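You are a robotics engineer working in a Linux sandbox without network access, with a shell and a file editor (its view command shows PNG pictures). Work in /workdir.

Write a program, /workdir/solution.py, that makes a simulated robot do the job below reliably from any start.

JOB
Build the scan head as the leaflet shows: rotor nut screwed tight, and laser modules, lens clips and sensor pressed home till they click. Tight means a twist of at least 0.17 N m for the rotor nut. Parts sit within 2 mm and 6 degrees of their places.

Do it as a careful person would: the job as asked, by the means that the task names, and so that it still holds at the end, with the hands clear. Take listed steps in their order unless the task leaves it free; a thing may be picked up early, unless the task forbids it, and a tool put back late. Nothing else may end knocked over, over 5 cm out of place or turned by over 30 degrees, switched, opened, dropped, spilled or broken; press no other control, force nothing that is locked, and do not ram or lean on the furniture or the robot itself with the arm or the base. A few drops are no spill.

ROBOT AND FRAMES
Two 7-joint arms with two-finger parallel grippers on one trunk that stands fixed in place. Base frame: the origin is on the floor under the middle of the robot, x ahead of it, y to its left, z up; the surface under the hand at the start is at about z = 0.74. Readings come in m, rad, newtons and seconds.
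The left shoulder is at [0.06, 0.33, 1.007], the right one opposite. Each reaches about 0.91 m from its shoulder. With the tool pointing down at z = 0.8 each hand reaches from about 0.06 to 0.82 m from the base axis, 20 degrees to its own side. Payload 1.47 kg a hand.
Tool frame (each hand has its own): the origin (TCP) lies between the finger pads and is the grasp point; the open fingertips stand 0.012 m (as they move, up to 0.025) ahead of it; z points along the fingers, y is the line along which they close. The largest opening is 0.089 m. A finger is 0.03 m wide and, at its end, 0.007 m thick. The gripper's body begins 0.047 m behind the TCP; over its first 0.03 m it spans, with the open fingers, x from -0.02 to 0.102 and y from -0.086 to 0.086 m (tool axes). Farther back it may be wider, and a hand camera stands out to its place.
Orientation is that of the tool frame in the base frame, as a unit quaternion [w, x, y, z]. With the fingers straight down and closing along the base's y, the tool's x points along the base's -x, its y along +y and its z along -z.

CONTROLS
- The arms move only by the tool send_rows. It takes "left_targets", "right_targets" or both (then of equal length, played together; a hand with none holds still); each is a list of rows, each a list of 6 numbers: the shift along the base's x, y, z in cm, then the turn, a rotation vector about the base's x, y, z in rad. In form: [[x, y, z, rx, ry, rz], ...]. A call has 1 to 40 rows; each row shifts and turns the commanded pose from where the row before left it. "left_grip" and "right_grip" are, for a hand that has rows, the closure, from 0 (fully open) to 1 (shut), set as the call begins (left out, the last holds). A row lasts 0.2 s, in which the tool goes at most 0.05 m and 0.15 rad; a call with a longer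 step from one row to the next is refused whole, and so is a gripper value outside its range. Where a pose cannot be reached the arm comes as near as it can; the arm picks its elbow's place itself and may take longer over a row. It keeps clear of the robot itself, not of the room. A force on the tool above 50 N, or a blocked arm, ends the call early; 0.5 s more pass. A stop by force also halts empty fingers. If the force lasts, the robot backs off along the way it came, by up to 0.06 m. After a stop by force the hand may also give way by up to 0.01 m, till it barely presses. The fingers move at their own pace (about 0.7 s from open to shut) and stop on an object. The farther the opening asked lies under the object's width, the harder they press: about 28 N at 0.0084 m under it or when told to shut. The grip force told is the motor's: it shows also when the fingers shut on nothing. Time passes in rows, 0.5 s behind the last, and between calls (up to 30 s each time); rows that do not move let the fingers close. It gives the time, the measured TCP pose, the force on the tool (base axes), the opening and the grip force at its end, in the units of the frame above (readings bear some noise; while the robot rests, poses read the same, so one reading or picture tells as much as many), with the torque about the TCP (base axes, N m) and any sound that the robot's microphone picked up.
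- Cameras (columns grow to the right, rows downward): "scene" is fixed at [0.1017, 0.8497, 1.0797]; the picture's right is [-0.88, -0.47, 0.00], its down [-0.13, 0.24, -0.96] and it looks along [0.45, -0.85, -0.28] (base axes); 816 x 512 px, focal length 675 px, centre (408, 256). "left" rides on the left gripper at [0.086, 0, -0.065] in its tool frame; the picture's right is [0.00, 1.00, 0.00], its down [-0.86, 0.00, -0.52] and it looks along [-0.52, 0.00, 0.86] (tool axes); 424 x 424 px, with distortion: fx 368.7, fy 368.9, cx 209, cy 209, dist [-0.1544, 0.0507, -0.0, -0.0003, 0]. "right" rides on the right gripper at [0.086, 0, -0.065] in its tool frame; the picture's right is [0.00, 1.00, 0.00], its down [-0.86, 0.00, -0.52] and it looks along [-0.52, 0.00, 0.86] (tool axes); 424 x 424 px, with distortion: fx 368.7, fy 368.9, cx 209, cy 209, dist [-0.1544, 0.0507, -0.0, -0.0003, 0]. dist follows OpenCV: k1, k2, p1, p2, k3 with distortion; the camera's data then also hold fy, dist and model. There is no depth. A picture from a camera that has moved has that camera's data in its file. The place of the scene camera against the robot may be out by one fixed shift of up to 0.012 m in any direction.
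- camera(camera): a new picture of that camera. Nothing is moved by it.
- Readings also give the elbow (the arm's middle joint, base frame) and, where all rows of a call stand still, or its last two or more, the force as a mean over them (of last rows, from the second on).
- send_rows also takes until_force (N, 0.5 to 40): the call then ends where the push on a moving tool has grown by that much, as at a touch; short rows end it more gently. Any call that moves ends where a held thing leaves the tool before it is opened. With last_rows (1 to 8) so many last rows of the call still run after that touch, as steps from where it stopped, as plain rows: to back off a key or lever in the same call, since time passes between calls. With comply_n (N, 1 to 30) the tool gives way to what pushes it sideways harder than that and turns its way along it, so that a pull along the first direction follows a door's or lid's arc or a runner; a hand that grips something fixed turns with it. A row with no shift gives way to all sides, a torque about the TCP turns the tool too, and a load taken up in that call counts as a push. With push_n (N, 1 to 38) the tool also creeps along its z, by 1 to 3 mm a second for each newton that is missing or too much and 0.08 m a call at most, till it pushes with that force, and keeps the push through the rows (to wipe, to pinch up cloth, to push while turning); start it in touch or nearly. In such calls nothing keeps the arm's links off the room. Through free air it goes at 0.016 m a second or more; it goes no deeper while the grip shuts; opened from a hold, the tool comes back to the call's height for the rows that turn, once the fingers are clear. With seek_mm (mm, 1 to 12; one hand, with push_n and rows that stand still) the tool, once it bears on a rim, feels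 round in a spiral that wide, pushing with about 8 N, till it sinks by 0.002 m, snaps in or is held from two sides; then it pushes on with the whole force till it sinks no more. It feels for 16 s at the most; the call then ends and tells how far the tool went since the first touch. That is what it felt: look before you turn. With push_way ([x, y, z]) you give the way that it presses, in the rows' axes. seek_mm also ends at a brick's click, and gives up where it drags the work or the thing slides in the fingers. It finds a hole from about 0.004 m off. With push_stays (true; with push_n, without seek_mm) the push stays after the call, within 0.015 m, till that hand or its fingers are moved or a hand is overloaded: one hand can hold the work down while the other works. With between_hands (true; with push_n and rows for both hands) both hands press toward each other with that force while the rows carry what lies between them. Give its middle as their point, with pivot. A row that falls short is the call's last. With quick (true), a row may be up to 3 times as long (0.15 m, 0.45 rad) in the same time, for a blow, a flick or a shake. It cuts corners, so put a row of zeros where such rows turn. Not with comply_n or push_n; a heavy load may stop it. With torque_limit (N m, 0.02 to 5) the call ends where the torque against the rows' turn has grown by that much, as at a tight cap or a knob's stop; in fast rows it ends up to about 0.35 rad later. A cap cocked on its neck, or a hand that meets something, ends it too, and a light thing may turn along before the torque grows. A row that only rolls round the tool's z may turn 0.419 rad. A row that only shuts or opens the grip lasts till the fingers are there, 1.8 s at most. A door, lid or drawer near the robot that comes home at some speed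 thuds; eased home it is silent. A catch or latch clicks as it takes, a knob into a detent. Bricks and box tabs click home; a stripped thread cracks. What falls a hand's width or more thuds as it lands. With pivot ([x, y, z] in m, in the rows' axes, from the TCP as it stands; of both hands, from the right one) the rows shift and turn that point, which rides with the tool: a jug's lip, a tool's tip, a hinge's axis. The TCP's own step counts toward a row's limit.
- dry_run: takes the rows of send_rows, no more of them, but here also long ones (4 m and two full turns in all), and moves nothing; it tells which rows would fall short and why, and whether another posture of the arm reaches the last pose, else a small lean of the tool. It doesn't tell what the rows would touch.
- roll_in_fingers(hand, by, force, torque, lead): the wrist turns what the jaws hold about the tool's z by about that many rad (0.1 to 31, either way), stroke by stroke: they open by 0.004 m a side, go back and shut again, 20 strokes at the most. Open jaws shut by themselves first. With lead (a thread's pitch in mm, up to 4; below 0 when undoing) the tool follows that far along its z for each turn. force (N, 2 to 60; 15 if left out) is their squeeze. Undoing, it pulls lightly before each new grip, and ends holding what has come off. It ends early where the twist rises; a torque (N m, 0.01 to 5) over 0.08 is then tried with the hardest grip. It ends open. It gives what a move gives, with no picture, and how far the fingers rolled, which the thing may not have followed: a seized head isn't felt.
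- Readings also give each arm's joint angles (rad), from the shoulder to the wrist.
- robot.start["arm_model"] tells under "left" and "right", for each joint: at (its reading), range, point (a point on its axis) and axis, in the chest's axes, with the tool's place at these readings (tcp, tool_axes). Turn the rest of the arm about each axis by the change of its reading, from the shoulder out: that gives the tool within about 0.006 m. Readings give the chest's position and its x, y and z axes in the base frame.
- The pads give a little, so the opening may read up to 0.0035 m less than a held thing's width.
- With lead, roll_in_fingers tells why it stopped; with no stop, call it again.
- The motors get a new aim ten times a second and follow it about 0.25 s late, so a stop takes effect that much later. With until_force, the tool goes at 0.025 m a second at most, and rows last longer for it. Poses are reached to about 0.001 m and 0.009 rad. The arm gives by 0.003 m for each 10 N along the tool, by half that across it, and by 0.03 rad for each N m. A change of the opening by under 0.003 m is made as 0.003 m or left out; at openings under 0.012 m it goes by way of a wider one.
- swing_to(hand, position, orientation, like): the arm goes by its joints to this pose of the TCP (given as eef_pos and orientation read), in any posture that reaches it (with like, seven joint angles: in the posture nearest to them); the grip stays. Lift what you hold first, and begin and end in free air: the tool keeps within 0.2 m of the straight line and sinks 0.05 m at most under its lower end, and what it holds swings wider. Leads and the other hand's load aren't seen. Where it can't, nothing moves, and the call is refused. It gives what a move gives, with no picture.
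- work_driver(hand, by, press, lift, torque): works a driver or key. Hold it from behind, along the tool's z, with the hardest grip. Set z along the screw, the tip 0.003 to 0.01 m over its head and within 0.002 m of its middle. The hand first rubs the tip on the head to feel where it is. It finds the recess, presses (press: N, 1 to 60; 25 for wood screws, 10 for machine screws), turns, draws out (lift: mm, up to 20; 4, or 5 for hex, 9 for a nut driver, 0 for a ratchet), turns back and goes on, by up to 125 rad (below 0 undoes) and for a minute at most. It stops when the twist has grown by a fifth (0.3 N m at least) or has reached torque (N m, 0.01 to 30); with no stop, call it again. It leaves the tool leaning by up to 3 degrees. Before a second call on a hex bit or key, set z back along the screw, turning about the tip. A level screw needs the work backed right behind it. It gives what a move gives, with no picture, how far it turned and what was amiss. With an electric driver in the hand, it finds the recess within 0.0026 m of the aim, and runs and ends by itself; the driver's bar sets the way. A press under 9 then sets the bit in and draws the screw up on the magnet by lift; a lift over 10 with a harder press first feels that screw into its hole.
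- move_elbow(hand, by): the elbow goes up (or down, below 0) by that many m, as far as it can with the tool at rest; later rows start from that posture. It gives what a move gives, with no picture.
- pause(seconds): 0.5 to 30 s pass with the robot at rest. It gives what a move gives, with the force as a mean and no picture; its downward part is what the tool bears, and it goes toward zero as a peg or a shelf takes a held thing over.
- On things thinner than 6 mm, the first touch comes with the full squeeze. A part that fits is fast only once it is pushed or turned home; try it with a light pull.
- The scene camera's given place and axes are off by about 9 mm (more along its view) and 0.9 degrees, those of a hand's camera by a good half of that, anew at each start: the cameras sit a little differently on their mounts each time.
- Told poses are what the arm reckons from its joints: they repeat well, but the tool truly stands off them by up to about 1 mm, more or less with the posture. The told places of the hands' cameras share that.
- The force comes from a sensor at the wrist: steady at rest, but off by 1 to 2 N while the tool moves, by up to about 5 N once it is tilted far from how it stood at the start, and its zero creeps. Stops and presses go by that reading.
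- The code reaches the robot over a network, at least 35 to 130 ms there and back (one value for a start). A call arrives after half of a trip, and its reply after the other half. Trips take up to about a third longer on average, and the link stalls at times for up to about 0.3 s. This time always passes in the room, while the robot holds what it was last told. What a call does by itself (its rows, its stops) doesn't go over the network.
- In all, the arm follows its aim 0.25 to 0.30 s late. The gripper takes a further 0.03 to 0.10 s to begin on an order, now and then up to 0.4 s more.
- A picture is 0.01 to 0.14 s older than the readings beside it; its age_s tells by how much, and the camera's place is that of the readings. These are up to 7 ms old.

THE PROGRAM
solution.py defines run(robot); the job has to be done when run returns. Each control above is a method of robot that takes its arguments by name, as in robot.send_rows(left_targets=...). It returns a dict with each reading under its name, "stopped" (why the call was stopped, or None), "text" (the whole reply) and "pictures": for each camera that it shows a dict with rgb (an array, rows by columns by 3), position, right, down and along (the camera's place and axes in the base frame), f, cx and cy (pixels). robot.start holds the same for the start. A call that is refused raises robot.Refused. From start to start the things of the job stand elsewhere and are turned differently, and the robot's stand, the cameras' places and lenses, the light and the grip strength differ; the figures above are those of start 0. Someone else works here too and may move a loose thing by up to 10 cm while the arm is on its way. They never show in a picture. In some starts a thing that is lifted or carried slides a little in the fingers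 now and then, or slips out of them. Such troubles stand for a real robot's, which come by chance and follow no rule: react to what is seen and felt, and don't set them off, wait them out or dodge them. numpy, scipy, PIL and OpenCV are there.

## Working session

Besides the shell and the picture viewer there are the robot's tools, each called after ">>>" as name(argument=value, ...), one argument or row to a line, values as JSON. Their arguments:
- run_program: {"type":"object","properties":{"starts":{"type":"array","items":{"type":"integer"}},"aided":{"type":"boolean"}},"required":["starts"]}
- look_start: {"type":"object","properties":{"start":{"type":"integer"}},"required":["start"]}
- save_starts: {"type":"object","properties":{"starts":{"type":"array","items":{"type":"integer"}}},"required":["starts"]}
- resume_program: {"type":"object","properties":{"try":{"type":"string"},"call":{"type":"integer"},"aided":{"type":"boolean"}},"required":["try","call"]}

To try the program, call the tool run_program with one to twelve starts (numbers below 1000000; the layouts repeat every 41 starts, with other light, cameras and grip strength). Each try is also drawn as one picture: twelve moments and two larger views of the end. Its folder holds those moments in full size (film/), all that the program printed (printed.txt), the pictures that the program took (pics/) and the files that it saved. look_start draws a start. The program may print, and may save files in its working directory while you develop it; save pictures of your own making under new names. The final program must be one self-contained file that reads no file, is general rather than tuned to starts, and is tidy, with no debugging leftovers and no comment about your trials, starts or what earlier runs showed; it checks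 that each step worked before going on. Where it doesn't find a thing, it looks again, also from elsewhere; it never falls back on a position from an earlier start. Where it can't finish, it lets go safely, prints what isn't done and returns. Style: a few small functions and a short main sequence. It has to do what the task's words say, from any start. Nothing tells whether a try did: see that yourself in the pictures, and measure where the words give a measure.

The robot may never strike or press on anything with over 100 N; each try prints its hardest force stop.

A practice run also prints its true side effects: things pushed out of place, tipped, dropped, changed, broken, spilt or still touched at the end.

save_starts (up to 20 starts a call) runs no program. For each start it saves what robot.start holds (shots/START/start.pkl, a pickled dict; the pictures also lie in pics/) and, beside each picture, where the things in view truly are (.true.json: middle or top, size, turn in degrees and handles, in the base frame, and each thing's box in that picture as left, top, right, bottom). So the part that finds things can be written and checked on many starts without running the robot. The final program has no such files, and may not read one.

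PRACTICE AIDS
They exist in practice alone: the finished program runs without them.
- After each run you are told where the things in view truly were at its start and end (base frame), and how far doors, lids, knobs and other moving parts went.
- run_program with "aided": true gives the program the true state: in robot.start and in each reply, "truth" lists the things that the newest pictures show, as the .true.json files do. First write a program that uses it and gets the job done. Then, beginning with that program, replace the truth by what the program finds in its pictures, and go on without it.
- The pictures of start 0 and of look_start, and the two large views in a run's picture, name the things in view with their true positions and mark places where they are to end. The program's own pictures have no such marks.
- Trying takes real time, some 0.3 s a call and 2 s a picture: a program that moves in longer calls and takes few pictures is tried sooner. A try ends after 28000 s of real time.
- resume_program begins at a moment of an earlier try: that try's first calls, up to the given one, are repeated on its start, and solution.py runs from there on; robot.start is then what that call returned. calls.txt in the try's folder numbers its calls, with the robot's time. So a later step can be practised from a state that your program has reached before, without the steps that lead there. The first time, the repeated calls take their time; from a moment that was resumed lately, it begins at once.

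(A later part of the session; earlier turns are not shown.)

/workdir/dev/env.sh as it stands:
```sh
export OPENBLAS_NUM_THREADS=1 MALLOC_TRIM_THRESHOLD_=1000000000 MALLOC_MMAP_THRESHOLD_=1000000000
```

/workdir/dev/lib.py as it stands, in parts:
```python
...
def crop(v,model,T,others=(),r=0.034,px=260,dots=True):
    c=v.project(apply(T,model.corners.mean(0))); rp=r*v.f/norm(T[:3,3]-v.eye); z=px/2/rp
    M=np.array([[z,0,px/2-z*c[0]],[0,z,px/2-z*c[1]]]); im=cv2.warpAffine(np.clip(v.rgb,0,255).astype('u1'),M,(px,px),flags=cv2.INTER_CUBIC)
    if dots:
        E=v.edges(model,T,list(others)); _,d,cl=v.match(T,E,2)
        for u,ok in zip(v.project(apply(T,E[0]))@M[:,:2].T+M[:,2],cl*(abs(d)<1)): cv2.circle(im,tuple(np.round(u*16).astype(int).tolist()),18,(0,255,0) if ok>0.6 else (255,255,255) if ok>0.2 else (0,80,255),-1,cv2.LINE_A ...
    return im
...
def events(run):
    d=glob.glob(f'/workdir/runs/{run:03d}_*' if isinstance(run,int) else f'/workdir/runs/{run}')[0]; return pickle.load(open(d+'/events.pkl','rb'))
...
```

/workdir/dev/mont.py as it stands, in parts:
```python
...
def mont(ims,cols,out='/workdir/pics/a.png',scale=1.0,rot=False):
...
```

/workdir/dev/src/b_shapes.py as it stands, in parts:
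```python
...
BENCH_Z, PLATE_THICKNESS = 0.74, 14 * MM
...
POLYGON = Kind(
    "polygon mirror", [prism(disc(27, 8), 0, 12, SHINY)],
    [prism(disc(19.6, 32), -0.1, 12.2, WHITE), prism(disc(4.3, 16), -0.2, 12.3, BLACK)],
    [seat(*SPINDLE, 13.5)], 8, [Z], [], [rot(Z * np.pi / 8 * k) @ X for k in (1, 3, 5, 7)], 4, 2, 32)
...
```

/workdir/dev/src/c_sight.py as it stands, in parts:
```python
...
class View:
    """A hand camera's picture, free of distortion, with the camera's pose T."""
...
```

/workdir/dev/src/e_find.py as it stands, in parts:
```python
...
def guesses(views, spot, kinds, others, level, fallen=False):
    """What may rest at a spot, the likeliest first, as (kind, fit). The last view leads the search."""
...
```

```bash
cd /workdir/runs/020_start1; grep -n "TROUBLE\|LOSE\|REFUSED" log.txt | cut -c1-200; n=$(grep -n "install \['polygon" log.txt | cut -d: -f1); tail -n +$n log.txt | grep -v "grip'" | cut -c1-330
```

```text
82:   TROUBLE put_in there is no free way
161:   LOSE collimator lens [ 344.28 -158.74  755.97]
395:   LOSE polygon mirror [ 414.64 -387.63  745.77]
399:    LOSE collimator lens [646.44 -62.12 746.01]
401:    LOSE clamp ring [639.56 -24.9  753.11]
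404:    LOSE collimator lens [588.48 273.63 752.  ]
406:   LOSE polygon mirror [ 415.15 -387.63  745.9 ]
545:   #644 swing_to REFUSED it found no way there; nothing moved {'hand': 'left', 'position': [0.363, -0.281, 0.815], 'like': [1.419, 1.047, 0.0, 1.184, -1.193, 1.344, 2.199], 'orientation': [-0.053,
546:   #645 swing_to REFUSED it found no way there; nothing moved {'hand': 'left', 'position': [0.363, -0.281, 0.855], 'like': [1.422, 0.968, 0.0, 1.214, -1.182, 1.364, 2.153], 'orientation': [-0.053,
547:   #646 swing_to REFUSED it found no way there; nothing moved {'hand': 'left', 'position': [0.363, -0.281, 0.915], 'like': [1.426, 0.869, 0.0, 1.225, -1.165, 1.401, 2.072], 'orientation': [-0.053,
548:   TROUBLE pick there is no free way
 > install ['polygon mirror'] n=465 real=572 cpu=234
  > inspect ['polygon mirror'] n=465 real=572 cpu=234
   LOSE polygon mirror [ 414.64 -387.63  745.77]
  > search ['polygon mirror'] n=469 real=585 cpu=245
   > inspect ['clamp ring'] n=469 real=585 cpu=245
   > inspect ['collimator lens'] n=471 real=600 cpu=256
    LOSE collimator lens [646.44 -62.12 746.01]
   > inspect ['clamp ring'] n=474 real=612 cpu=265
    LOSE clamp ring [639.56 -24.9  753.11]
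   > inspect ['collimator lens'] n=476 real=628 cpu=277
    #481 send l 3 {'until_force': 8} t=948 p=[598.5 281.7 849. ] F=[-1.4  0.6 -0.4] M=[-0.11 -0.2   0.  ] w=29.9  
    LOSE collimator lens [588.48 273.63 752.  ]
  > inspect ['polygon mirror'] n=482 real=646 cpu=289
   LOSE polygon mirror [ 415.15 -387.63  745.9 ]
  > search ['polygon mirror'] n=487 real=661 cpu=299
  > inspect ['polygon mirror'] n=489 real=670 cpu=305
  > next_step ['polygon mirror'] n=491 real=679 cpu=312
   step ('right', 'lean', 0, 0, 'w', 0.0499, 'place', 0, 0.74, 'at [ 414.7  -388.84  746.15] up [-0.  0.  1.] to [ 612.43 -225.3   767.1 ]')
  > pick ['right', 'polygon mirror'] n=491 real=680 cpu=313
   #495 send r 1 {'until_force': 8} t=1002 p=[ 414.1 -388.9  799.7] F=[0.  0.  0.1] M=[-0.02  0.01  0.  ] w=60.0  
   fit[pick] pic#496 share=0.56/151 moved=[ 0.49  1.25 -0.62 -0.05  0.04 -0.48] truth-prior=[ 0.3   1.84 -0.15] tilt=0 yaw=61.0
   #497 send r 2 {'until_force': 5} t=1004 p=[ 414.6 -387.5  764.8] F=[0.2 0.3 0.2] M=[-0.05  0.03  0.  ] w=60.0  
   fit[see_load] pic#499 share=0.59/127 moved=[ 1.02 -1.28  0.45 -1.41 -0.74 -0.13] truth-prior=[-0.7   0.92  1.34] tilt=0 yaw=61.0
   fit[see_load] pic#501 share=0.64/170 moved=[ 0.4  -0.72  1.09 -0.95 -0.61  0.06] truth-prior=[-0.22  0.28  2.45] tilt=0 yaw=61.0
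  > put_in ['right'] n=501 real=688 cpu=314
   fit[see_load] pic#504 share=0.72/170 moved=[-0.61 -0.05  1.28  0.01  0.89  0.07] truth-prior=[-0.95  0.52  2.  ] tilt=0 yaw=-45.0
   fit[line_up] pic#504 share=0.93/411 moved=[-0.1   0.07 -0.1  -0.03 -0.03  0.05] 
   #505 send r 20 {'until_force': 4} t=1017 p=[ 612.8 -225.   791.7] F=[-0.1  0.1  0.6] M=[ 0.    0.01 -0.01] w=49.9 STOP the force on the tool changed by as much as was asked 
   fit[put_in] pic#508 share=0.63/179 moved=[ 0.42 -0.02  0.92  0.13  0.4  -0.07] truth-prior=[-0.39  0.18  0.91] tilt=0 yaw=-45.0
  state kept at call 508
 > install ['clamp ring'] n=508 real=696 cpu=314
  > inspect ['clamp ring'] n=508 real=696 cpu=314
  > next_step ['clamp ring'] n=510 real=701 cpu=318
   step ('right', 'lean', 0, 0, 'w', 0.0262, 'place', 0, 1.17, 'at [ 404.13 -513.55  743.63] up [0. 0. 1.] to [ 612.42 -225.31  779.1 ]')
  > pick ['right', 'clamp ring'] n=510 real=702 cpu=319
   #513 send r 1 {'until_force': 8} t=1032 p=[ 404.1 -514.   801.6] F=[0.  0.5 0.4] M=[-0.08  0.02  0.  ] w=36.3  
   fit[pick] pic#514 share=0.68/60 moved=[ 0.48 -0.21  0.03 -0.02  0.01 -1.79] truth-prior=[0.87 0.55 0.37] tilt=0 yaw=-33.0
   #515 send r 2 {'until_force': 5} t=1034 p=[ 404.6 -513.5  766.3] F=[-0.1  0.4  0.4] M=[-0.06 -0.01 -0.01] w=36.3  
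   fit[see_load] pic#517 share=0.42/52 moved=[-0.1  -0.19  0.19 -0.9  -0.02 -0.01] truth-prior=[-0.7   1.16  1.17] tilt=0 yaw=-33.0
   fit[see_load] pic#519 share=0.58/73 moved=[-0.17 -0.64 -0.17 -0.84 -0.08 -0.01] truth-prior=[-0.45  0.88  1.25] tilt=0 yaw=-33.0
  > put_in ['right'] n=519 real=708 cpu=319
   fit[see_load] pic#523 share=0.51/72 moved=[ 0.43  0.1   0.06  0.02 -0.06 -0.01] truth-prior=[-0.58  0.73  1.35] tilt=0 yaw=87.0
   fit[line_up] pic#523 share=0.88/272 moved=[ 0.21 -0.1  -0.07 -0.15  0.16 -0.08] 
   #524 send r 14 {'until_force': 4} t=1048 p=[ 612.6 -224.7  811.7] F=[ 1.3  1.2 -0.2] M=[-0.04 -0.02 -0.01] w=26.0 STOP the force on the tool changed by as much as was asked 
   #525 send r 1 {'push_n': 8, 'seek_mm': 3} t=1056 p=[ 613.7 -224.6  805.9] F=[-0.1  0.9  0.6] M=[-0.08  0.02  0.  ] w=26.0 STOP it sank and bears again, or is held from two sides the right tool went since the first touch: [0.0008, 0.0002, -0.0004]
   fit[put_in] pic#528 share=0.75/70 moved=[ 0.63  0.11  0.36  0.14  0.04 -0.33] truth-prior=[-0.56  0.42  1.02] tilt=0 yaw=87.0
  state kept at call 528
 > install ['rotor nut'] n=528 real=722 cpu=320
  > inspect ['rotor nut'] n=528 real=722 cpu=320
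  > next_step ['rotor nut'] n=530 real=729 cpu=326
   step ('right', 'lean', 0, 0, 'w', 0.0234, 'place', 0, 0.34, 'at [ 651.51 -314.82  747.69] up [-0. -0.  1.] to [ 612.42 -225.32  787.1 ]')
  > pick ['right', 'rotor nut'] n=530 real=730 cpu=327
   #534 send r 1 {'until_force': 8} t=1077 p=[ 651.4 -314.9  802.7] F=[0.1 0.1 0.4] M=[-0.02  0.02  0.  ] w=32.9  
   fit[pick] pic#535 share=1.00/57 moved=[-0.28  0.09 -0.09 -0.05 -0.04  3.41] truth-prior=[-0.51  0.82  0.31] tilt=0 yaw=-85.0
   #536 send r 2 {'until_force': 5} t=1079 p=[ 651.1 -314.9  767.3] F=[-0.1  0.3  0.5] M=[-0.06 -0.01 -0.01] w=32.9  
   fit[see_load] pic#538 share=0.64/59 moved=[ 0.25 -1.12  0.32 -0.67 -0.33 -0.05] truth-prior=[0.23 0.9  1.45] tilt=0 yaw=-85.0
   fit[see_load] pic#540 share=0.42/63 moved=[ 0.22 -1.12  0.31 -0.57 -0.37 -0.02] truth-prior=[0.03 0.72 1.24] tilt=0 yaw=-85.0
  > put_in ['right'] n=540 real=738 cpu=328
   fit[see_load] pic#544 share=0.38/71 moved=[ 1.28  0.62  0.24 -0.14  0.47 -0.03] truth-prior=[-0.12  0.87  1.32] tilt=0 yaw=18.0
   fit[line_up] pic#544 share=0.90/273 moved=[ 0.   -0.19 -0.   -0.14  0.17 -0.06] 
   #545 send r 7 {'until_force': 4} t=1093 p=[ 612.3 -224.9  822.5] F=[0.  0.7 0.6] M=[-0.06  0.01 -0.01] w=23.2 STOP the force on the tool changed by as much as was asked 
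   > screw ['right'] n=545 real=745 cpu=328
    #546 roll r 0 {'by': 22, 'force': 25, 'torque': 0.26, 'lead': 1.0} t=1153 p=[ 611.6 -225.2  820.5] F=[0.  0.4 0.4] M=[-0.07  0.01 -0.01] w=35.2  fingers rolled: 16.232 | strokes: 6
    #547 roll r 0 {'by': 22, 'force': 25, 'torque': 0.26, 'lead': 1.0} t=1213 p=[ 612.4 -225.7  819.1] F=[0.  0.2 0.5] M=[-0.04  0.02 -0.01] w=35.7  fingers rolled: 15.708 | strokes: 6
    #548 roll r 0 {'by': 22, 'force': 25, 'torque': 0.26, 'lead': 1.0} t=1247 p=[ 611.9 -225.2  817.5] F=[-0.2  0.3  0.6] M=[-0.07 -0.01 -0.02] w=35.7 STOP the twist at the wrist rose to the torque asked for fingers rolled: 5.393 | strokes: 4
   fit[put_in] pic#551 share=0.70/47 moved=[ 0.01  0.41 -0.39 -0.08 -0.61  0.55] truth-prior=[-0.42  0.47  0.83] tilt=0 yaw=-1.0
  state kept at call 551
 > install ['long scan lens'] n=551 real=839 cpu=328
  > inspect ['long scan lens'] n=551 real=839 cpu=328
  > next_step ['long scan lens'] n=553 real=847 cpu=335
   step ('right', 'lean', 0, 0, 'w', 0.0238, 'place', 0, 0.19, 'at [ 380.8  -113.04  752.61] up [-0.  0.  1.] to [ 528.43 -220.27  753.56]')
  > pick ['right', 'long scan lens'] n=553 real=847 cpu=336
   fit[pick] pic#556 share=0.83/142 moved=[ 0.1  -0.3  -0.07  0.02  0.   -0.08] truth-prior=[-0.8   0.04  0.39] tilt=0 yaw=113.0
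   #557 send r 2 {'until_force': 5} t=1264 p=[ 381.2 -113.3  774.5] F=[-0.1  0.4  0.7] M=[-0.06 -0.01  0.  ] w=32.4  
   fit[see_load] pic#559 share=0.47/122 moved=[-0.31  0.76  1.23  0.27  0.04 -0.03] truth-prior=[-0.92  1.29  1.15] tilt=0 yaw=113.0
   fit[see_load] pic#561 share=0.44/124 moved=[-0.33  0.72  1.06  0.15 -0.01  0.22] truth-prior=[-0.8   1.63  0.98] tilt=0 yaw=113.0
  > put_in ['right'] n=561 real=853 cpu=336
   #565 send r 1 {'until_force': 8} t=1274 p=[ 528.7 -219.9  822.7] F=[-0.3  0.5 -0.3] M=[-0.08 -0.03 -0.01] w=23.9  
   fit[see_load] pic#566 share=0.51/165 moved=[ 0.07 -0.98  0.87 -0.22 -0.21  0.07] truth-prior=[-0.35 -0.69  1.3 ] tilt=0 yaw=-90.0
   fit[line_up] pic#566 share=0.94/334 moved=[-0.51 -0.44  0.01  0.08  0.   -0.1 ] 
   #567 send r 17 {'until_force': 4} t=1279 p=[ 528.2 -219.6  788.6] F=[-0.4  1.4  0.8] M=[-0.06  0.01  0.  ] w=23.9 STOP the force on the tool changed by as much as was asked 
   fit[put_in] pic#570 share=0.94/102 moved=[ 0.64 -0.35  0.03 -0.07 -0.36  0.02] truth-prior=[0.25 0.69 0.57] tilt=0 yaw=-90.0
  state kept at call 570
 > install ['lens clip'] n=570 real=860 cpu=337
  > inspect ['lens clip'] n=570 real=860 cpu=337
  > next_step ['lens clip'] n=572 real=865 cpu=341
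   step ('left', 'lean', 0, 0, 'w', 0.03, 'place', None, 7.28, 'at [ 383.13 -207.29  746.87] up [ 1. -0.  0.] to [400.87  -0.27 747.  ]')
  > pick ['left', 'lens clip'] n=572 real=871 cpu=346
   #579 send l 1 {'until_force': 8} t=1307 p=[ 383.  -207.2  803.3] F=[-1.3  0.3 -0.8] M=[-0.07 -0.19  0.  ] w=40.0  
   fit[pick] pic#580 share=0.59/95 moved=[-0.6   1.63 -0.43 -0.01  0.   -0.6 ] 
   #581 send l 2 {'until_force': 5} t=1310 p=[ 382.5 -205.7  767.5] F=[-1.5  0.  -0.9] M=[-0.02 -0.21  0.01] w=40.0  
   fit[see_load] pic#583 share=0.35/80 moved=[-0.    0.05  0.46  0.38 -0.58 -0.34] 
   fit[see_load] pic#585 share=0.41/104 moved=[-1.83 -1.13  0.22 -2.67  2.53  0.5 ] 
  > set_down ['left'] n=585 real=880 cpu=347
   #588 send l 1 {'until_force': 8} t=1318 p=[400.7   7.4 808.2] F=[-1.5  0.4 -0.7] M=[-0.08 -0.22  0.  ] w=29.7  
   fit[see_load] pic#589 share=0.43/109 moved=[ -0.29  -2.82   0.19 -13.67  -0.99   0.31] 
   #590 send l 8 {'until_force': 3} t=1321 p=[400.4   7.5 767.7] F=[-1.3  0.3 -0.6] M=[-0.08 -0.2   0.  ] w=29.7 STOP the force on the tool changed by as much as was asked 
  > inspect ['lens clip'] n=592 real=885 cpu=347
  > next_step ['lens clip'] n=594 real=889 cpu=350
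   step ('left', 'lean', 65, 25, 'w', 0.03, 'place', None, 5.06, 'at [400.29   7.86 746.74] up [ 1.  0. -0.] to [409.92   0.39 740.  ]')
  > pick ['left', 'lens clip'] n=594 real=893 cpu=354
   #599 send l 2 {'until_force': 8} t=1343 p=[398.6  31.3 802.5] F=[-1.7  0.7 -1.1] M=[-0.17 -0.14  0.21] w=40.0  
   fit[pick] pic#600 share=0.91/79 moved=[-0.48 -0.26 -0.29 -0.    0.01 -0.1 ] 
   #601 send l 2 {'until_force': 5} t=1346 p=[398.8  30.5 767.2] F=[-1.4  0.6 -0.9] M=[-0.15 -0.12  0.17] w=40.0  
   fit[see_load] pic#603 share=0.70/70 moved=[-0.01  0.04 -0.59  1.58  0.17  0.07] 
   fit[see_load] pic#605 share=0.74/106 moved=[-0.03 -0.1  -0.17  0.26  0.01 -0.12] 
  > set_down ['left'] n=605 real=901 cpu=355
   #610 send l 2 {'until_force': 8} t=1359 p=[398.8 -17.  811.5] F=[-1.3  0.4 -0.8] M=[-0.06 -0.18 -0.09] w=29.7  
   fit[see_load] pic#611 share=0.84/96 moved=[-0.03  0.05 -0.04 -0.55  0.51 -0.15] 
   #612 send l 8 {'until_force': 3} t=1363 p=[398.9 -17.3 772.5] F=[-1.3 -0.1 -0.2] M=[-0.02 -0.18 -0.09] w=29.7 STOP the force on the tool changed by as much as was asked 
  > inspect ['lens clip'] n=614 real=909 cpu=355
  > next_step ['lens clip'] n=616 real=913 cpu=359
   step ('left', 'lean', 0, 0, 'w', 0.03, 'place', 0, 1.73, 'at [409.17   0.15 748.57] up [-0. -0.  1.] to [ 528.44 -180.28  765.68]')
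  > pick ['left', 'lens clip'] n=616 real=913 cpu=359
   fit[pick] pic#619 share=0.59/92 moved=[ 0.07  0.25 -0.44 -0.17  0.13  0.74] 
   #620 send l 2 {'until_force': 5} t=1375 p=[409.    0.8 775.9] F=[-1.3  0.6 -0.7] M=[-0.12 -0.19  0.  ] w=39.6  
   fit[see_load] pic#622 share=0.54/58 moved=[ 0.36  0.61  0.38 -0.09  0.35 -0.24] 
   fit[see_load] pic#624 share=0.35/83 moved=[ 0.42  0.96  0.45  1.11 -0.19 -0.28] 
  > put_in ['left'] n=624 real=918 cpu=360
   fit[see_load] pic#628 share=0.57/90 moved=[-0.05 -0.85 -0.06  2.91 -0.25 -0.33] 
   fit[line_up] pic#628 share=0.92/504 moved=[-1.12  1.08 -0.47  0.08  0.1  -0.24] 
   #629 send l 10 {'until_force': 4} t=1387 p=[ 527.2 -178.5  812.7] F=[-1.5  0.5 -0.5] M=[-0.12 -0.23 -0.01] w=29.7 STOP the force on the tool changed by as much as was asked 
   #630 send l 1 {'push_n': 18, 'seek_mm': 3} t=1390 p=[ 527.6 -179.8  801.8] F=[-1.5  0.3 -0.2] M=[-0.11 -0.2  -0.13] w=29.7 STOP it sank and bears again, or is held from two sides the left tool went since the first touch: [0.0001, -0.0006, -0.0111] | heard: snap
   fit[put_in] pic#633 share=0.93/77 moved=[-0.05 -1.04 -1.14  0.32  0.69 -0.41] 
  state kept at call 633
 > install ['lens clip'] n=633 real=929 cpu=360
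  > inspect ['lens clip'] n=633 real=929 cpu=360
  > next_step ['lens clip'] n=638 real=939 cpu=367
   step ('left', 'lean', 65, 25, 'w', 0.03, 'place', None, 5.04, 'at [ 386.94 -275.98  746.76] up [ 1. -0. -0.] to [ 396.75 -334.    740.  ]')
  > pick ['left', 'lens clip'] n=638 real=943 cpu=371
   #644 swing_to REFUSED it found no way there; nothing moved {'hand': 'left', 'position': [0.363, -0.281, 0.815], 'like': [1.419, 1.047, 0.0, 1.184, -1.193, 1.344, 2.199], 'orientation': [-0.053, 0.839, 0.084, 0.535]} from [array([ 0.66,  0.52, -0.01,  1.56, -0.8 ,  1.35,  1.93])]
   #645 swing_to REFUSED it found no way there; nothing moved {'hand': 'left', 'position': [0.363, -0.281, 0.855], 'like': [1.422, 0.968, 0.0, 1.214, -1.182, 1.364, 2.153], 'orientation': [-0.053, 0.839, 0.084, 0.535]} from [array([ 0.66,  0.52, -0.01,  1.56, -0.8 ,  1.35,  1.93])]
   #646 swing_to REFUSED it found no way there; nothing moved {'hand': 'left', 'position': [0.363, -0.281, 0.915], 'like': [1.426, 0.869, 0.0, 1.225, -1.165, 1.401, 2.072], 'orientation': [-0.053, 0.839, 0.084, 0.535]} from [array([ 0.66,  0.52, -0.01,  1.56, -0.8 ,  1.35,  1.93])]
   TROUBLE pick there is no free way
  > inspect ['lens clip'] n=646 real=949 cpu=371
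  > next_step ['lens clip'] n=651 real=959 cpu=378
   step ('right', 'lean', 0, 0, 'w', 0.03, 'place', None, 7.14, 'at [ 386.85 -276.35  746.74] up [ 1. -0. -0.] to [ 447.74 -419.5   747.  ]')
  > pick ['right', 'lens clip'] n=651 real=964 cpu=383
   #654 send r 1 {'until_force': 8} t=1447 p=[ 386.7 -276.4  802.1] F=[-0.1  0.   0.5] M=[-0.01  0.    0.01] w=40.0  
   fit[pick] pic#655 share=0.79/96 moved=[-0.62  0.31 -0.33 -0.   -0.07  0.23] 
   #656 send r 2 {'until_force': 5} t=1450 p=[ 385.8 -276.2  766.8] F=[0.  0.1 0.5] M=[-0.01  0.01  0.  ] w=40.0  
   fit[see_load] pic#658 share=0.22/77 moved=[-1.62 -0.13  0.41 -0.18  0.28 -0.22] 
   fit[see_load] pic#660 share=0.42/116 moved=[-0.98 -0.    0.99 -0.36  0.95 -0.1 ] 
  > set_down ['right'] n=660 real=970 cpu=384
   #663 send r 1 {'until_force': 8} t=1457 p=[ 454.1 -412.7  807.7] F=[ 0.  -0.1  0.7] M=[ 0.    0.01 -0.01] w=29.7  
   fit[see_load] pic#664 share=0.50/96 moved=[ 0.41  0.36  1.2   1.07 -0.98 -0.11] 
   #665 send r 8 {'until_force': 3} t=1460 p=[ 453.6 -412.6  767. ] F=[0. 0. 1.] M=[-0.01  0.01  0.  ] w=29.7 STOP the force on the tool changed by as much as was asked 
  > inspect ['lens clip'] n=667 real=975 cpu=384
  > next_step ['lens clip'] n=669 real=982 cpu=390
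   step ('right', 'lean', 65, 25, 'w', 0.03, 'place', None, 5.0, 'at [ 452.6  -413.5   746.62] up [ 1.  0. -0.] to [ 475.74 -369.1   740.  ]')
  > pick ['right', 'lens clip'] n=669 real=987 cpu=394
   #673 send r 1 {'until_force': 8} t=1480 p=[ 467.8 -394.8  802.6] F=[0.1 0.3 0.4] M=[0.02 0.   0.01] w=40.0  
   fit[pick] pic#674 share=0.76/79 moved=[ 0.56  0.29 -0.31  0.    0.01 -0.22] 
   #675 send r 2 {'until_force': 5} t=1482 p=[ 468.5 -394.4  767.2] F=[-0.2  0.5  0.9] M=[ 0.06 -0.07  0.06] w=40.0  
   fit[see_load] pic#677 share=0.58/82 moved=[ 0.43  0.22 -0.23  0.66 -0.28  0.15] 
   fit[see_load] pic#679 share=0.65/107 moved=[ 0.46  0.31  0.03  0.76 -0.41  0.25] 
  > set_down ['right'] n=679 real=994 cpu=395
   #682 send r 1 {'until_force': 8} t=1493 p=[ 496.4 -366.7  813.1] F=[0.1 0.1 0.8] M=[-0.02 -0.01  0.  ] w=29.7  
   fit[see_load] pic#683 share=0.65/98 moved=[-0.08  0.1   0.52  0.24 -0.77  0.18] 
   #684 send r 8 {'until_force': 3} t=1496 p=[ 497.1 -366.4  773.5] F=[-0.1  0.1  0.9] M=[-0.02 -0.02  0.01] w=29.7 STOP the force on the tool changed by as much as was asked 
  > inspect ['lens clip'] n=686 real=1000 cpu=395
  > next_step ['lens clip'] n=688 real=1004 cpu=399
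   step ('right', 'lean', 0, 0, 'w', 0.03, 'place', 1, 1.63, 'at [ 476.65 -369.98  748.74] up [-0. -0.  1.] to [ 528.42 -260.28  765.64]')
  > pick ['right', 'lens clip'] n=688 real=1004 cpu=399
   fit[pick] pic#691 share=0.64/92 moved=[-0.7   0.34 -0.66  0.02 -0.2   0.04] 
   #692 send r 2 {'until_force': 5} t=1508 p=[ 475.8 -370.   776. ] F=[0.  0.  0.7] M=[0.   0.03 0.  ] w=39.6  
   fit[see_load] pic#694 share=0.22/58 moved=[ 0.93  0.12 -0.38 -0.18  1.59  0.03] 
   fit[see_load] pic#696 share=0.33/84 moved=[-0.19  0.04  1.06  0.1  -1.49 -0.04] 
  > put_in ['right'] n=696 real=1009 cpu=399
   fit[see_load] pic#699 share=0.21/81 moved=[-0.04 -0.34 -0.01 -4.8  -0.03 -0.01] 
   fit[line_up] pic#699 share=0.93/258 moved=[-0.54 -0.57  0.55  0.21 -0.07 -0.08] 
   #700 send r 10 {'until_force': 4} t=1517 p=[ 528.1 -260.8  803.2] F=[0.3 0.4 2.1] M=[-0.04  0.01  0.  ] w=29.7 STOP the force on the tool changed by as much as was asked 
   #701 send r 1 {'push_n': 18, 'seek_mm': 3} t=1524 p=[ 527.3 -261.8  801.6] F=[0.7 0.8 1.5] M=[-0.11  0.05  0.02] w=29.7 STOP it sank and bears again, or is held from two sides the right tool went since the first touch: [-0.0008, -0.0008, -0.0012] | heard: snap
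   fit[put_in] pic#704 share=1.00/73 moved=[-0.01 -0.17 -0.9   0.72  0.56 -0.62] 
  state kept at call 704
 > install ['sensor'] n=704 real=1023 cpu=400
  > inspect ['sensor'] n=704 real=1023 cpu=400
  > next_step ['sensor'] n=706 real=1036 cpu=412
   step ('right', 'lean', 25, 65, 'w', 0.018, 'place', None, 3.51, 'at [ 613.02 -433.41  748.96] up [ 1. -0. -0.] to [ 545.96 -334.05  740.  ]')
  > pick ['right', 'sensor'] n=706 real=1046 cpu=421
   #709 send r 1 {'until_force': 8} t=1555 p=[ 621.1 -443.7  807.7] F=[-0.1  0.1  0.6] M=[-0.05 -0.02  0.  ] w=27.6  
   fit[pick] pic#710 share=0.89/94 moved=[ 0.35 -0.58 -0.25 -0.28 -0.22 -0.15] 
   #711 send r 2 {'until_force': 5} t=1558 p=[ 620.9 -444.2  772.8] F=[-0.3 -0.1  0.7] M=[-0.02 -0.04 -0.03] w=27.6  
   fit[see_load] pic#713 share=0.76/66 moved=[-0.17  0.34  1.23 -0.69 -0.63  0.21] 
   fit[see_load] pic#715 share=0.73/66 moved=[-0.1   0.23  1.24 -0.69 -0.72  0.22] 
  > set_down ['right'] n=715 real=1058 cpu=422
   #719 send r 1 {'until_force': 8} t=1570 p=[ 559.8 -353.9  807. ] F=[ 0.  -0.1  0.1] M=[-0.01  0.02  0.  ] w=17.9  
   fit[see_load] pic#720 share=0.77/61 moved=[ 0.74 -1.37 -2.62 -1.28 -1.37  0.07] 
   #721 send r 8 {'until_force': 3} t=1574 p=[ 559.6 -354.6  768.9] F=[-0.4 -0.1  0.9] M=[-0.01 -0.01 -0.04] w=17.9 STOP the force on the tool changed by as much as was asked 
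  > inspect ['sensor'] n=723 real=1066 cpu=422
  > next_step ['sensor'] n=727 real=1080 cpu=434
   step ('right', 'lean', 0, 0, 'w', 0.018, 'place', 0, 0.19, 'at [ 546.07 -335.29  754.81] up [-0. -0.  1.] to [ 468.42 -263.25  753.51]')
  > pick ['right', 'sensor'] n=727 real=1081 cpu=435
   fit[pick] pic#730 share=0.76/90 moved=[ 0.51 -0.11 -0.07  0.03  0.02 -1.1 ] 
   #731 send r 2 {'until_force': 5} t=1598 p=[ 547.  -335.2  779.8] F=[ 0.6 -0.1  0.7] M=[0.02 0.11 0.  ] w=28.1  
   fit[see_load] pic#733 share=0.43/89 moved=[-0.94 -0.4   0.63 -0.04 -0.57  0.2 ] 
   fit[see_load] pic#735 share=0.49/89 moved=[-1.11 -0.49  0.51 -0.13 -0.55  0.13] 
  > put_in ['right'] n=735 real=1089 cpu=436
   #738 send r 1 {'until_force': 8} t=1605 p=[ 468.8 -262.3  809.7] F=[ 0.  -0.2  0.7] M=[0.05 0.03 0.  ] w=17.9  
   fit[see_load] pic#739 share=0.51/116 moved=[-1.47  0.08  0.79 -0.41  1.03  0.08] 
   fit[line_up] pic#739 share=0.95/167 moved=[ 0.35 -0.66  0.88 -0.21 -0.2  -0.21] 
   #740 send r 7 {'until_force': 4} t=1608 p=[ 468.6 -262.7  794.5] F=[-1.1 -0.1  2.7] M=[0.   0.07 0.  ] w=17.9  
   #741 send r 1 {'push_n': 18, 'seek_mm': 3} t=1615 p=[ 467.3 -263.3  793.3] F=[1.8 0.9 0. ] M=[-0.1   0.2  -0.01] w=17.9 STOP it sank and bears again, or is held from two sides the right tool went since the first touch: [-0.0012, -0.0005, -0.0011] | heard: snap
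   fit[put_in] pic#744 share=0.94/115 moved=[-0.01  0.1  -0.67 -0.1  -0.65  0.45] 
  state kept at call 744
 END n=746 t=1620.8 real=1107 cpu=436
```

```bash
cd /workdir/dev; . ./env.sh; cat lib.py show.py mont.py; cat > t10.py <<'E'
from lib import *
ims=[]
for run,ns in (('020_start2',(464,468,466)),('020_start1',(469,487,491))):
    E=events(run)
    pics={e['n']:e for e in (E.values() if isinstance(E,dict) else E) if e.get('call')=='camera'}
    for n in ns:
        ims.append(pics[n]['pic']['rgb'])
mont(ims,3)
E
python t10.py
```

```text
import glob,pickle,time,sys,os
exec(''.join(open(f).read() for f in sorted(glob.glob('/workdir/dev/src/[a-y]_*.py'))))
from mont import mont
np.set_printoptions(precision=2,suppress=True,linewidth=180)
def load(s):
    return pickle.load(open(glob.glob(f'/workdir/runs/00[78]_start{s}/shots.pkl')[0],'rb'))
def draw(v,scene,z=2,win=None,colour=(0,255,255)):
    im=cv2.resize(np.clip(v.rgb,0,255).astype('u1'),None,fx=z,fy=z,interpolation=cv2.INTER_CUBIC)
    for i,(m,T) in enumerate(scene):
        P=apply(T,v.edges(m,T,scene[:i]+scene[i+1:])[0])
        for u in (v.project(P)+0.5)*z-0.5: cv2.circle(im,tuple(np.round(u*16).astype(int)),10,colour,-1,cv2.LINE_AA,4)
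    if win is not None:
        c=v.project(np.array(win[0])); r=win[1]; im=cv2.getRectSubPix(im,(2*r*z,2*r*z),tuple(map(float,np.round(c*z))))
    return im
def crop(v,model,T,others=(),r=0.034,px=260,dots=True):
    c=v.project(apply(T,model.corners.mean(0))); rp=r*v.f/norm(T[:3,3]-v.eye); z=px/2/rp
    M=np.array([[z,0,px/2-z*c[0]],[0,z,px/2-z*c[1]]]); im=cv2.warpAffine(np.clip(v.rgb,0,255).astype('u1'),M,(px,px),flags=cv2.INTER_CUBIC)
    if dots:
        E=v.edges(model,T,list(others)); _,d,cl=v.match(T,E,2)
        for u,ok in zip(v.project(apply(T,E[0]))@M[:,:2].T+M[:,2],cl*(abs(d)<1)): cv2.circle(im,tuple(np.round(u*16).astype(int).tolist()),18,(0,255,0) if ok>0.6 else (255,255,255) if ok>0.2 else (0,80,255),-1,cv2.LINE_AA,4)
    return im
MODELS={K.name:K.model for K in KINDS}; MODELS['plate']=BASE_PLATE; KIND={K.name:K for K in KINDS}
def events(run):
    d=glob.glob(f'/workdir/runs/{run:03d}_*' if isinstance(run,int) else f'/workdir/runs/{run}')[0]; return pickle.load(open(d+'/events.pkl','rb'))
def view_of(E,f):
    p=next(e for e in E if e['call']=='camera' and e['n']==f['pic'])['pic']
    v=View(p,f['width'],inv(f['told'])@f['cam']); return v,[(MODELS[n],T) for n,T in f['others']]
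def mm(A,B):
    o=offset(A,B); return np.r_[o[:3]*1e3,np.degrees(o[3:])]
exec(open('lib.py').read())
# show.py run caller|pic,pic [max]
E=events(int(sys.argv[1]) if sys.argv[1].isdigit() else sys.argv[1]); sel=sys.argv[2]; F=[e for e in E if e['call']=='fit' and (e['caller']==sel or (str(e['pic']) in sel.split(',') and e['model']!='plate'))]
ims=[]
for f in F[:int(sys.argv[3]) if len(sys.argv)>3 else 8]:
    v,o=view_of(E,f); m=MODELS[f['model']]; r=KIND[f['model']].radius*1.25
    ims+= [crop(v,m,f['T'],o,r=r,px=380,dots=False),crop(v,m,f['T'],o,r=r,px=380)]; print(f['pic'],f['caller'],f['model'],round(f['share'],2))
mont(ims,4)
import sys,pickle,numpy as np,cv2
from PIL import Image
def mont(ims,cols,out='/workdir/pics/a.png',scale=1.0,rot=False):
    ims=[cv2.resize(np.ascontiguousarray(i[::-1,::-1] if rot else i),None,fx=scale,fy=scale,interpolation=cv2.INTER_CUBIC if scale>1 else cv2.INTER_AREA) for i in ims]
    h=max(i.shape[0] for i in ims);w=max(i.shape[1] for i in ims)
    W=np.zeros((h*((len(ims)+cols-1)//cols),w*cols,3),np.uint8)
    for k,i in enumerate(ims):
        if i.ndim==2: i=np.dstack([i]*3)
        W[k//cols*h:k//cols*h+i.shape[0],k%cols*w:k%cols*w+i.shape[1]]=i
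    Image.fromarray(W).save(out)
```

View /workdir/pics/a.png

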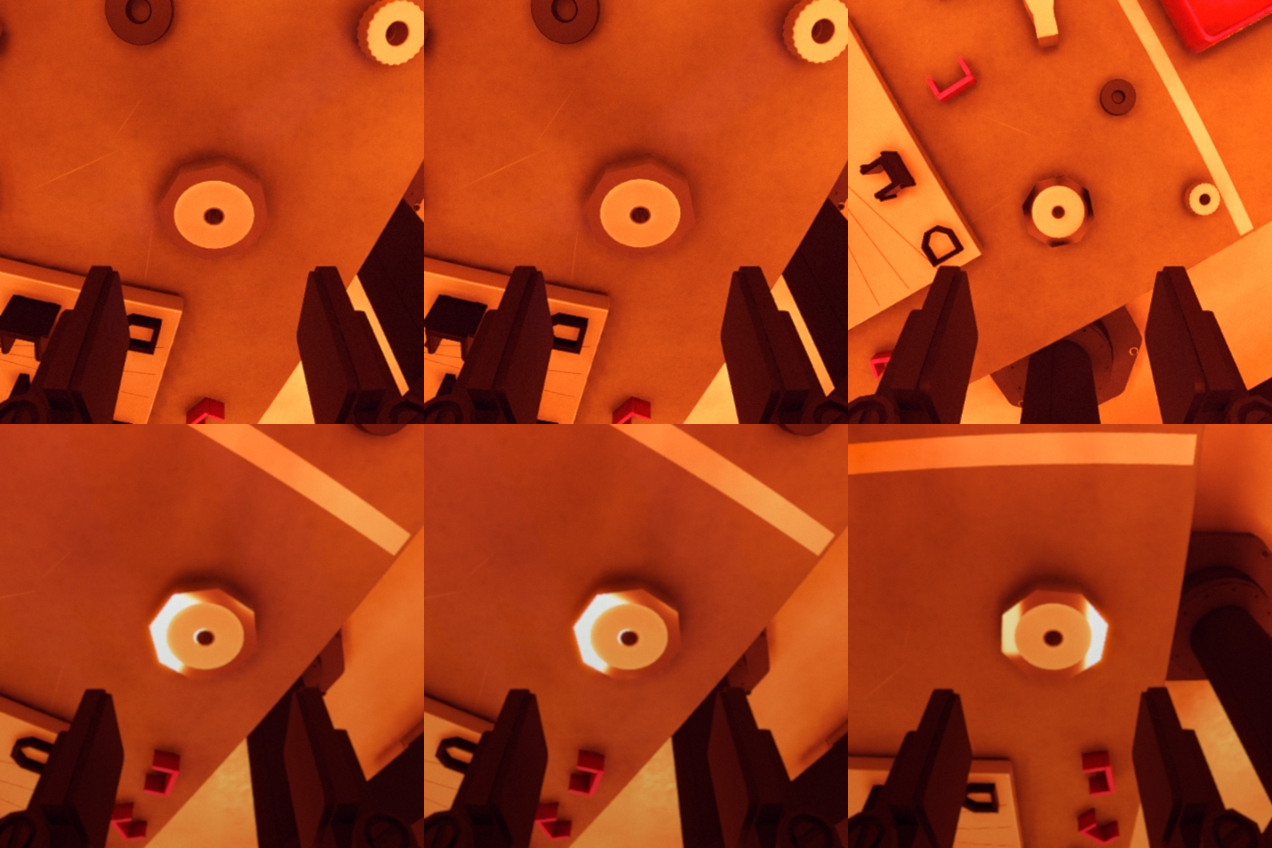

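```bash
cd /workdir/dev; . ./env.sh; cat >> lib.py <<'E'
def pic_view(E,n):
    e=next(e for e in E if e['call']=='camera' and e['n']==n); a=e['arm'][0]
    return View(e['pic'],a['width'],a['correction']), e['truth']
def truth_of(tr,name): return [t for t in tr if name in t['name']]
E
cat > t10.py <<'E'
from lib import *
ims=[]
for run,ns in (('020_start2',(464,468,466)),('020_start1',(469,487,491))):
    E=events(run)
    for n in ns:
        v,tr=pic_view(E,n); t=truth_of(tr,'polygon')[0]
        g=guesses([v],np.array(t['centre']),[POLYGON],[],BENCH_Z)
        print(n,t['centre'],t['yaw'],[(round(f.share,2),f.expected,round(f.evidence,2),round(np.degrees(np.arctan2(f.T[1,0],f.T[0,0]))%45,1),(f.T[:3,3]*1e3).round(1)) for k,f in g])
        ims+=[crop(v,POLYGON.model,g[0][1].T,r=.036,px=400)]
mont(ims,3)
E
python t10.py
```

```text
464 [0.444, -0.25, 0.746] 6.0 [(np.float64(0.47), 148, np.float64(0.8), np.float64(7.2), array([ 444.9, -251.1,  739.6]))]
468 [0.444, -0.25, 0.746] 6.0 [(np.float64(0.46), 151, np.float64(0.72), np.float64(6.3), array([ 445. , -251.5,  739.6]))]
466 [0.444, -0.25, 0.746] 6.0 [(np.float64(0.96), 196, np.float64(7.87), np.float64(6.4), array([ 445.1, -249.6,  739.7]))]
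469 [0.415, -0.387, 0.746] 61.0 [(np.float64(0.49), 153, np.float64(1.13), np.float64(15.2), array([ 415.8, -388.3,  740.1]))]
487 [0.415, -0.387, 0.746] 61.0 [(np.float64(0.49), 153, np.float64(1.07), np.float64(15.2), array([ 415.7, -388.4,  740.1]))]
491 [0.415, -0.387, 0.746] 61.0 [(np.float64(0.59), 150, np.float64(2.34), np.float64(15.9), array([ 414.7, -388.8,  740.1]))]
```

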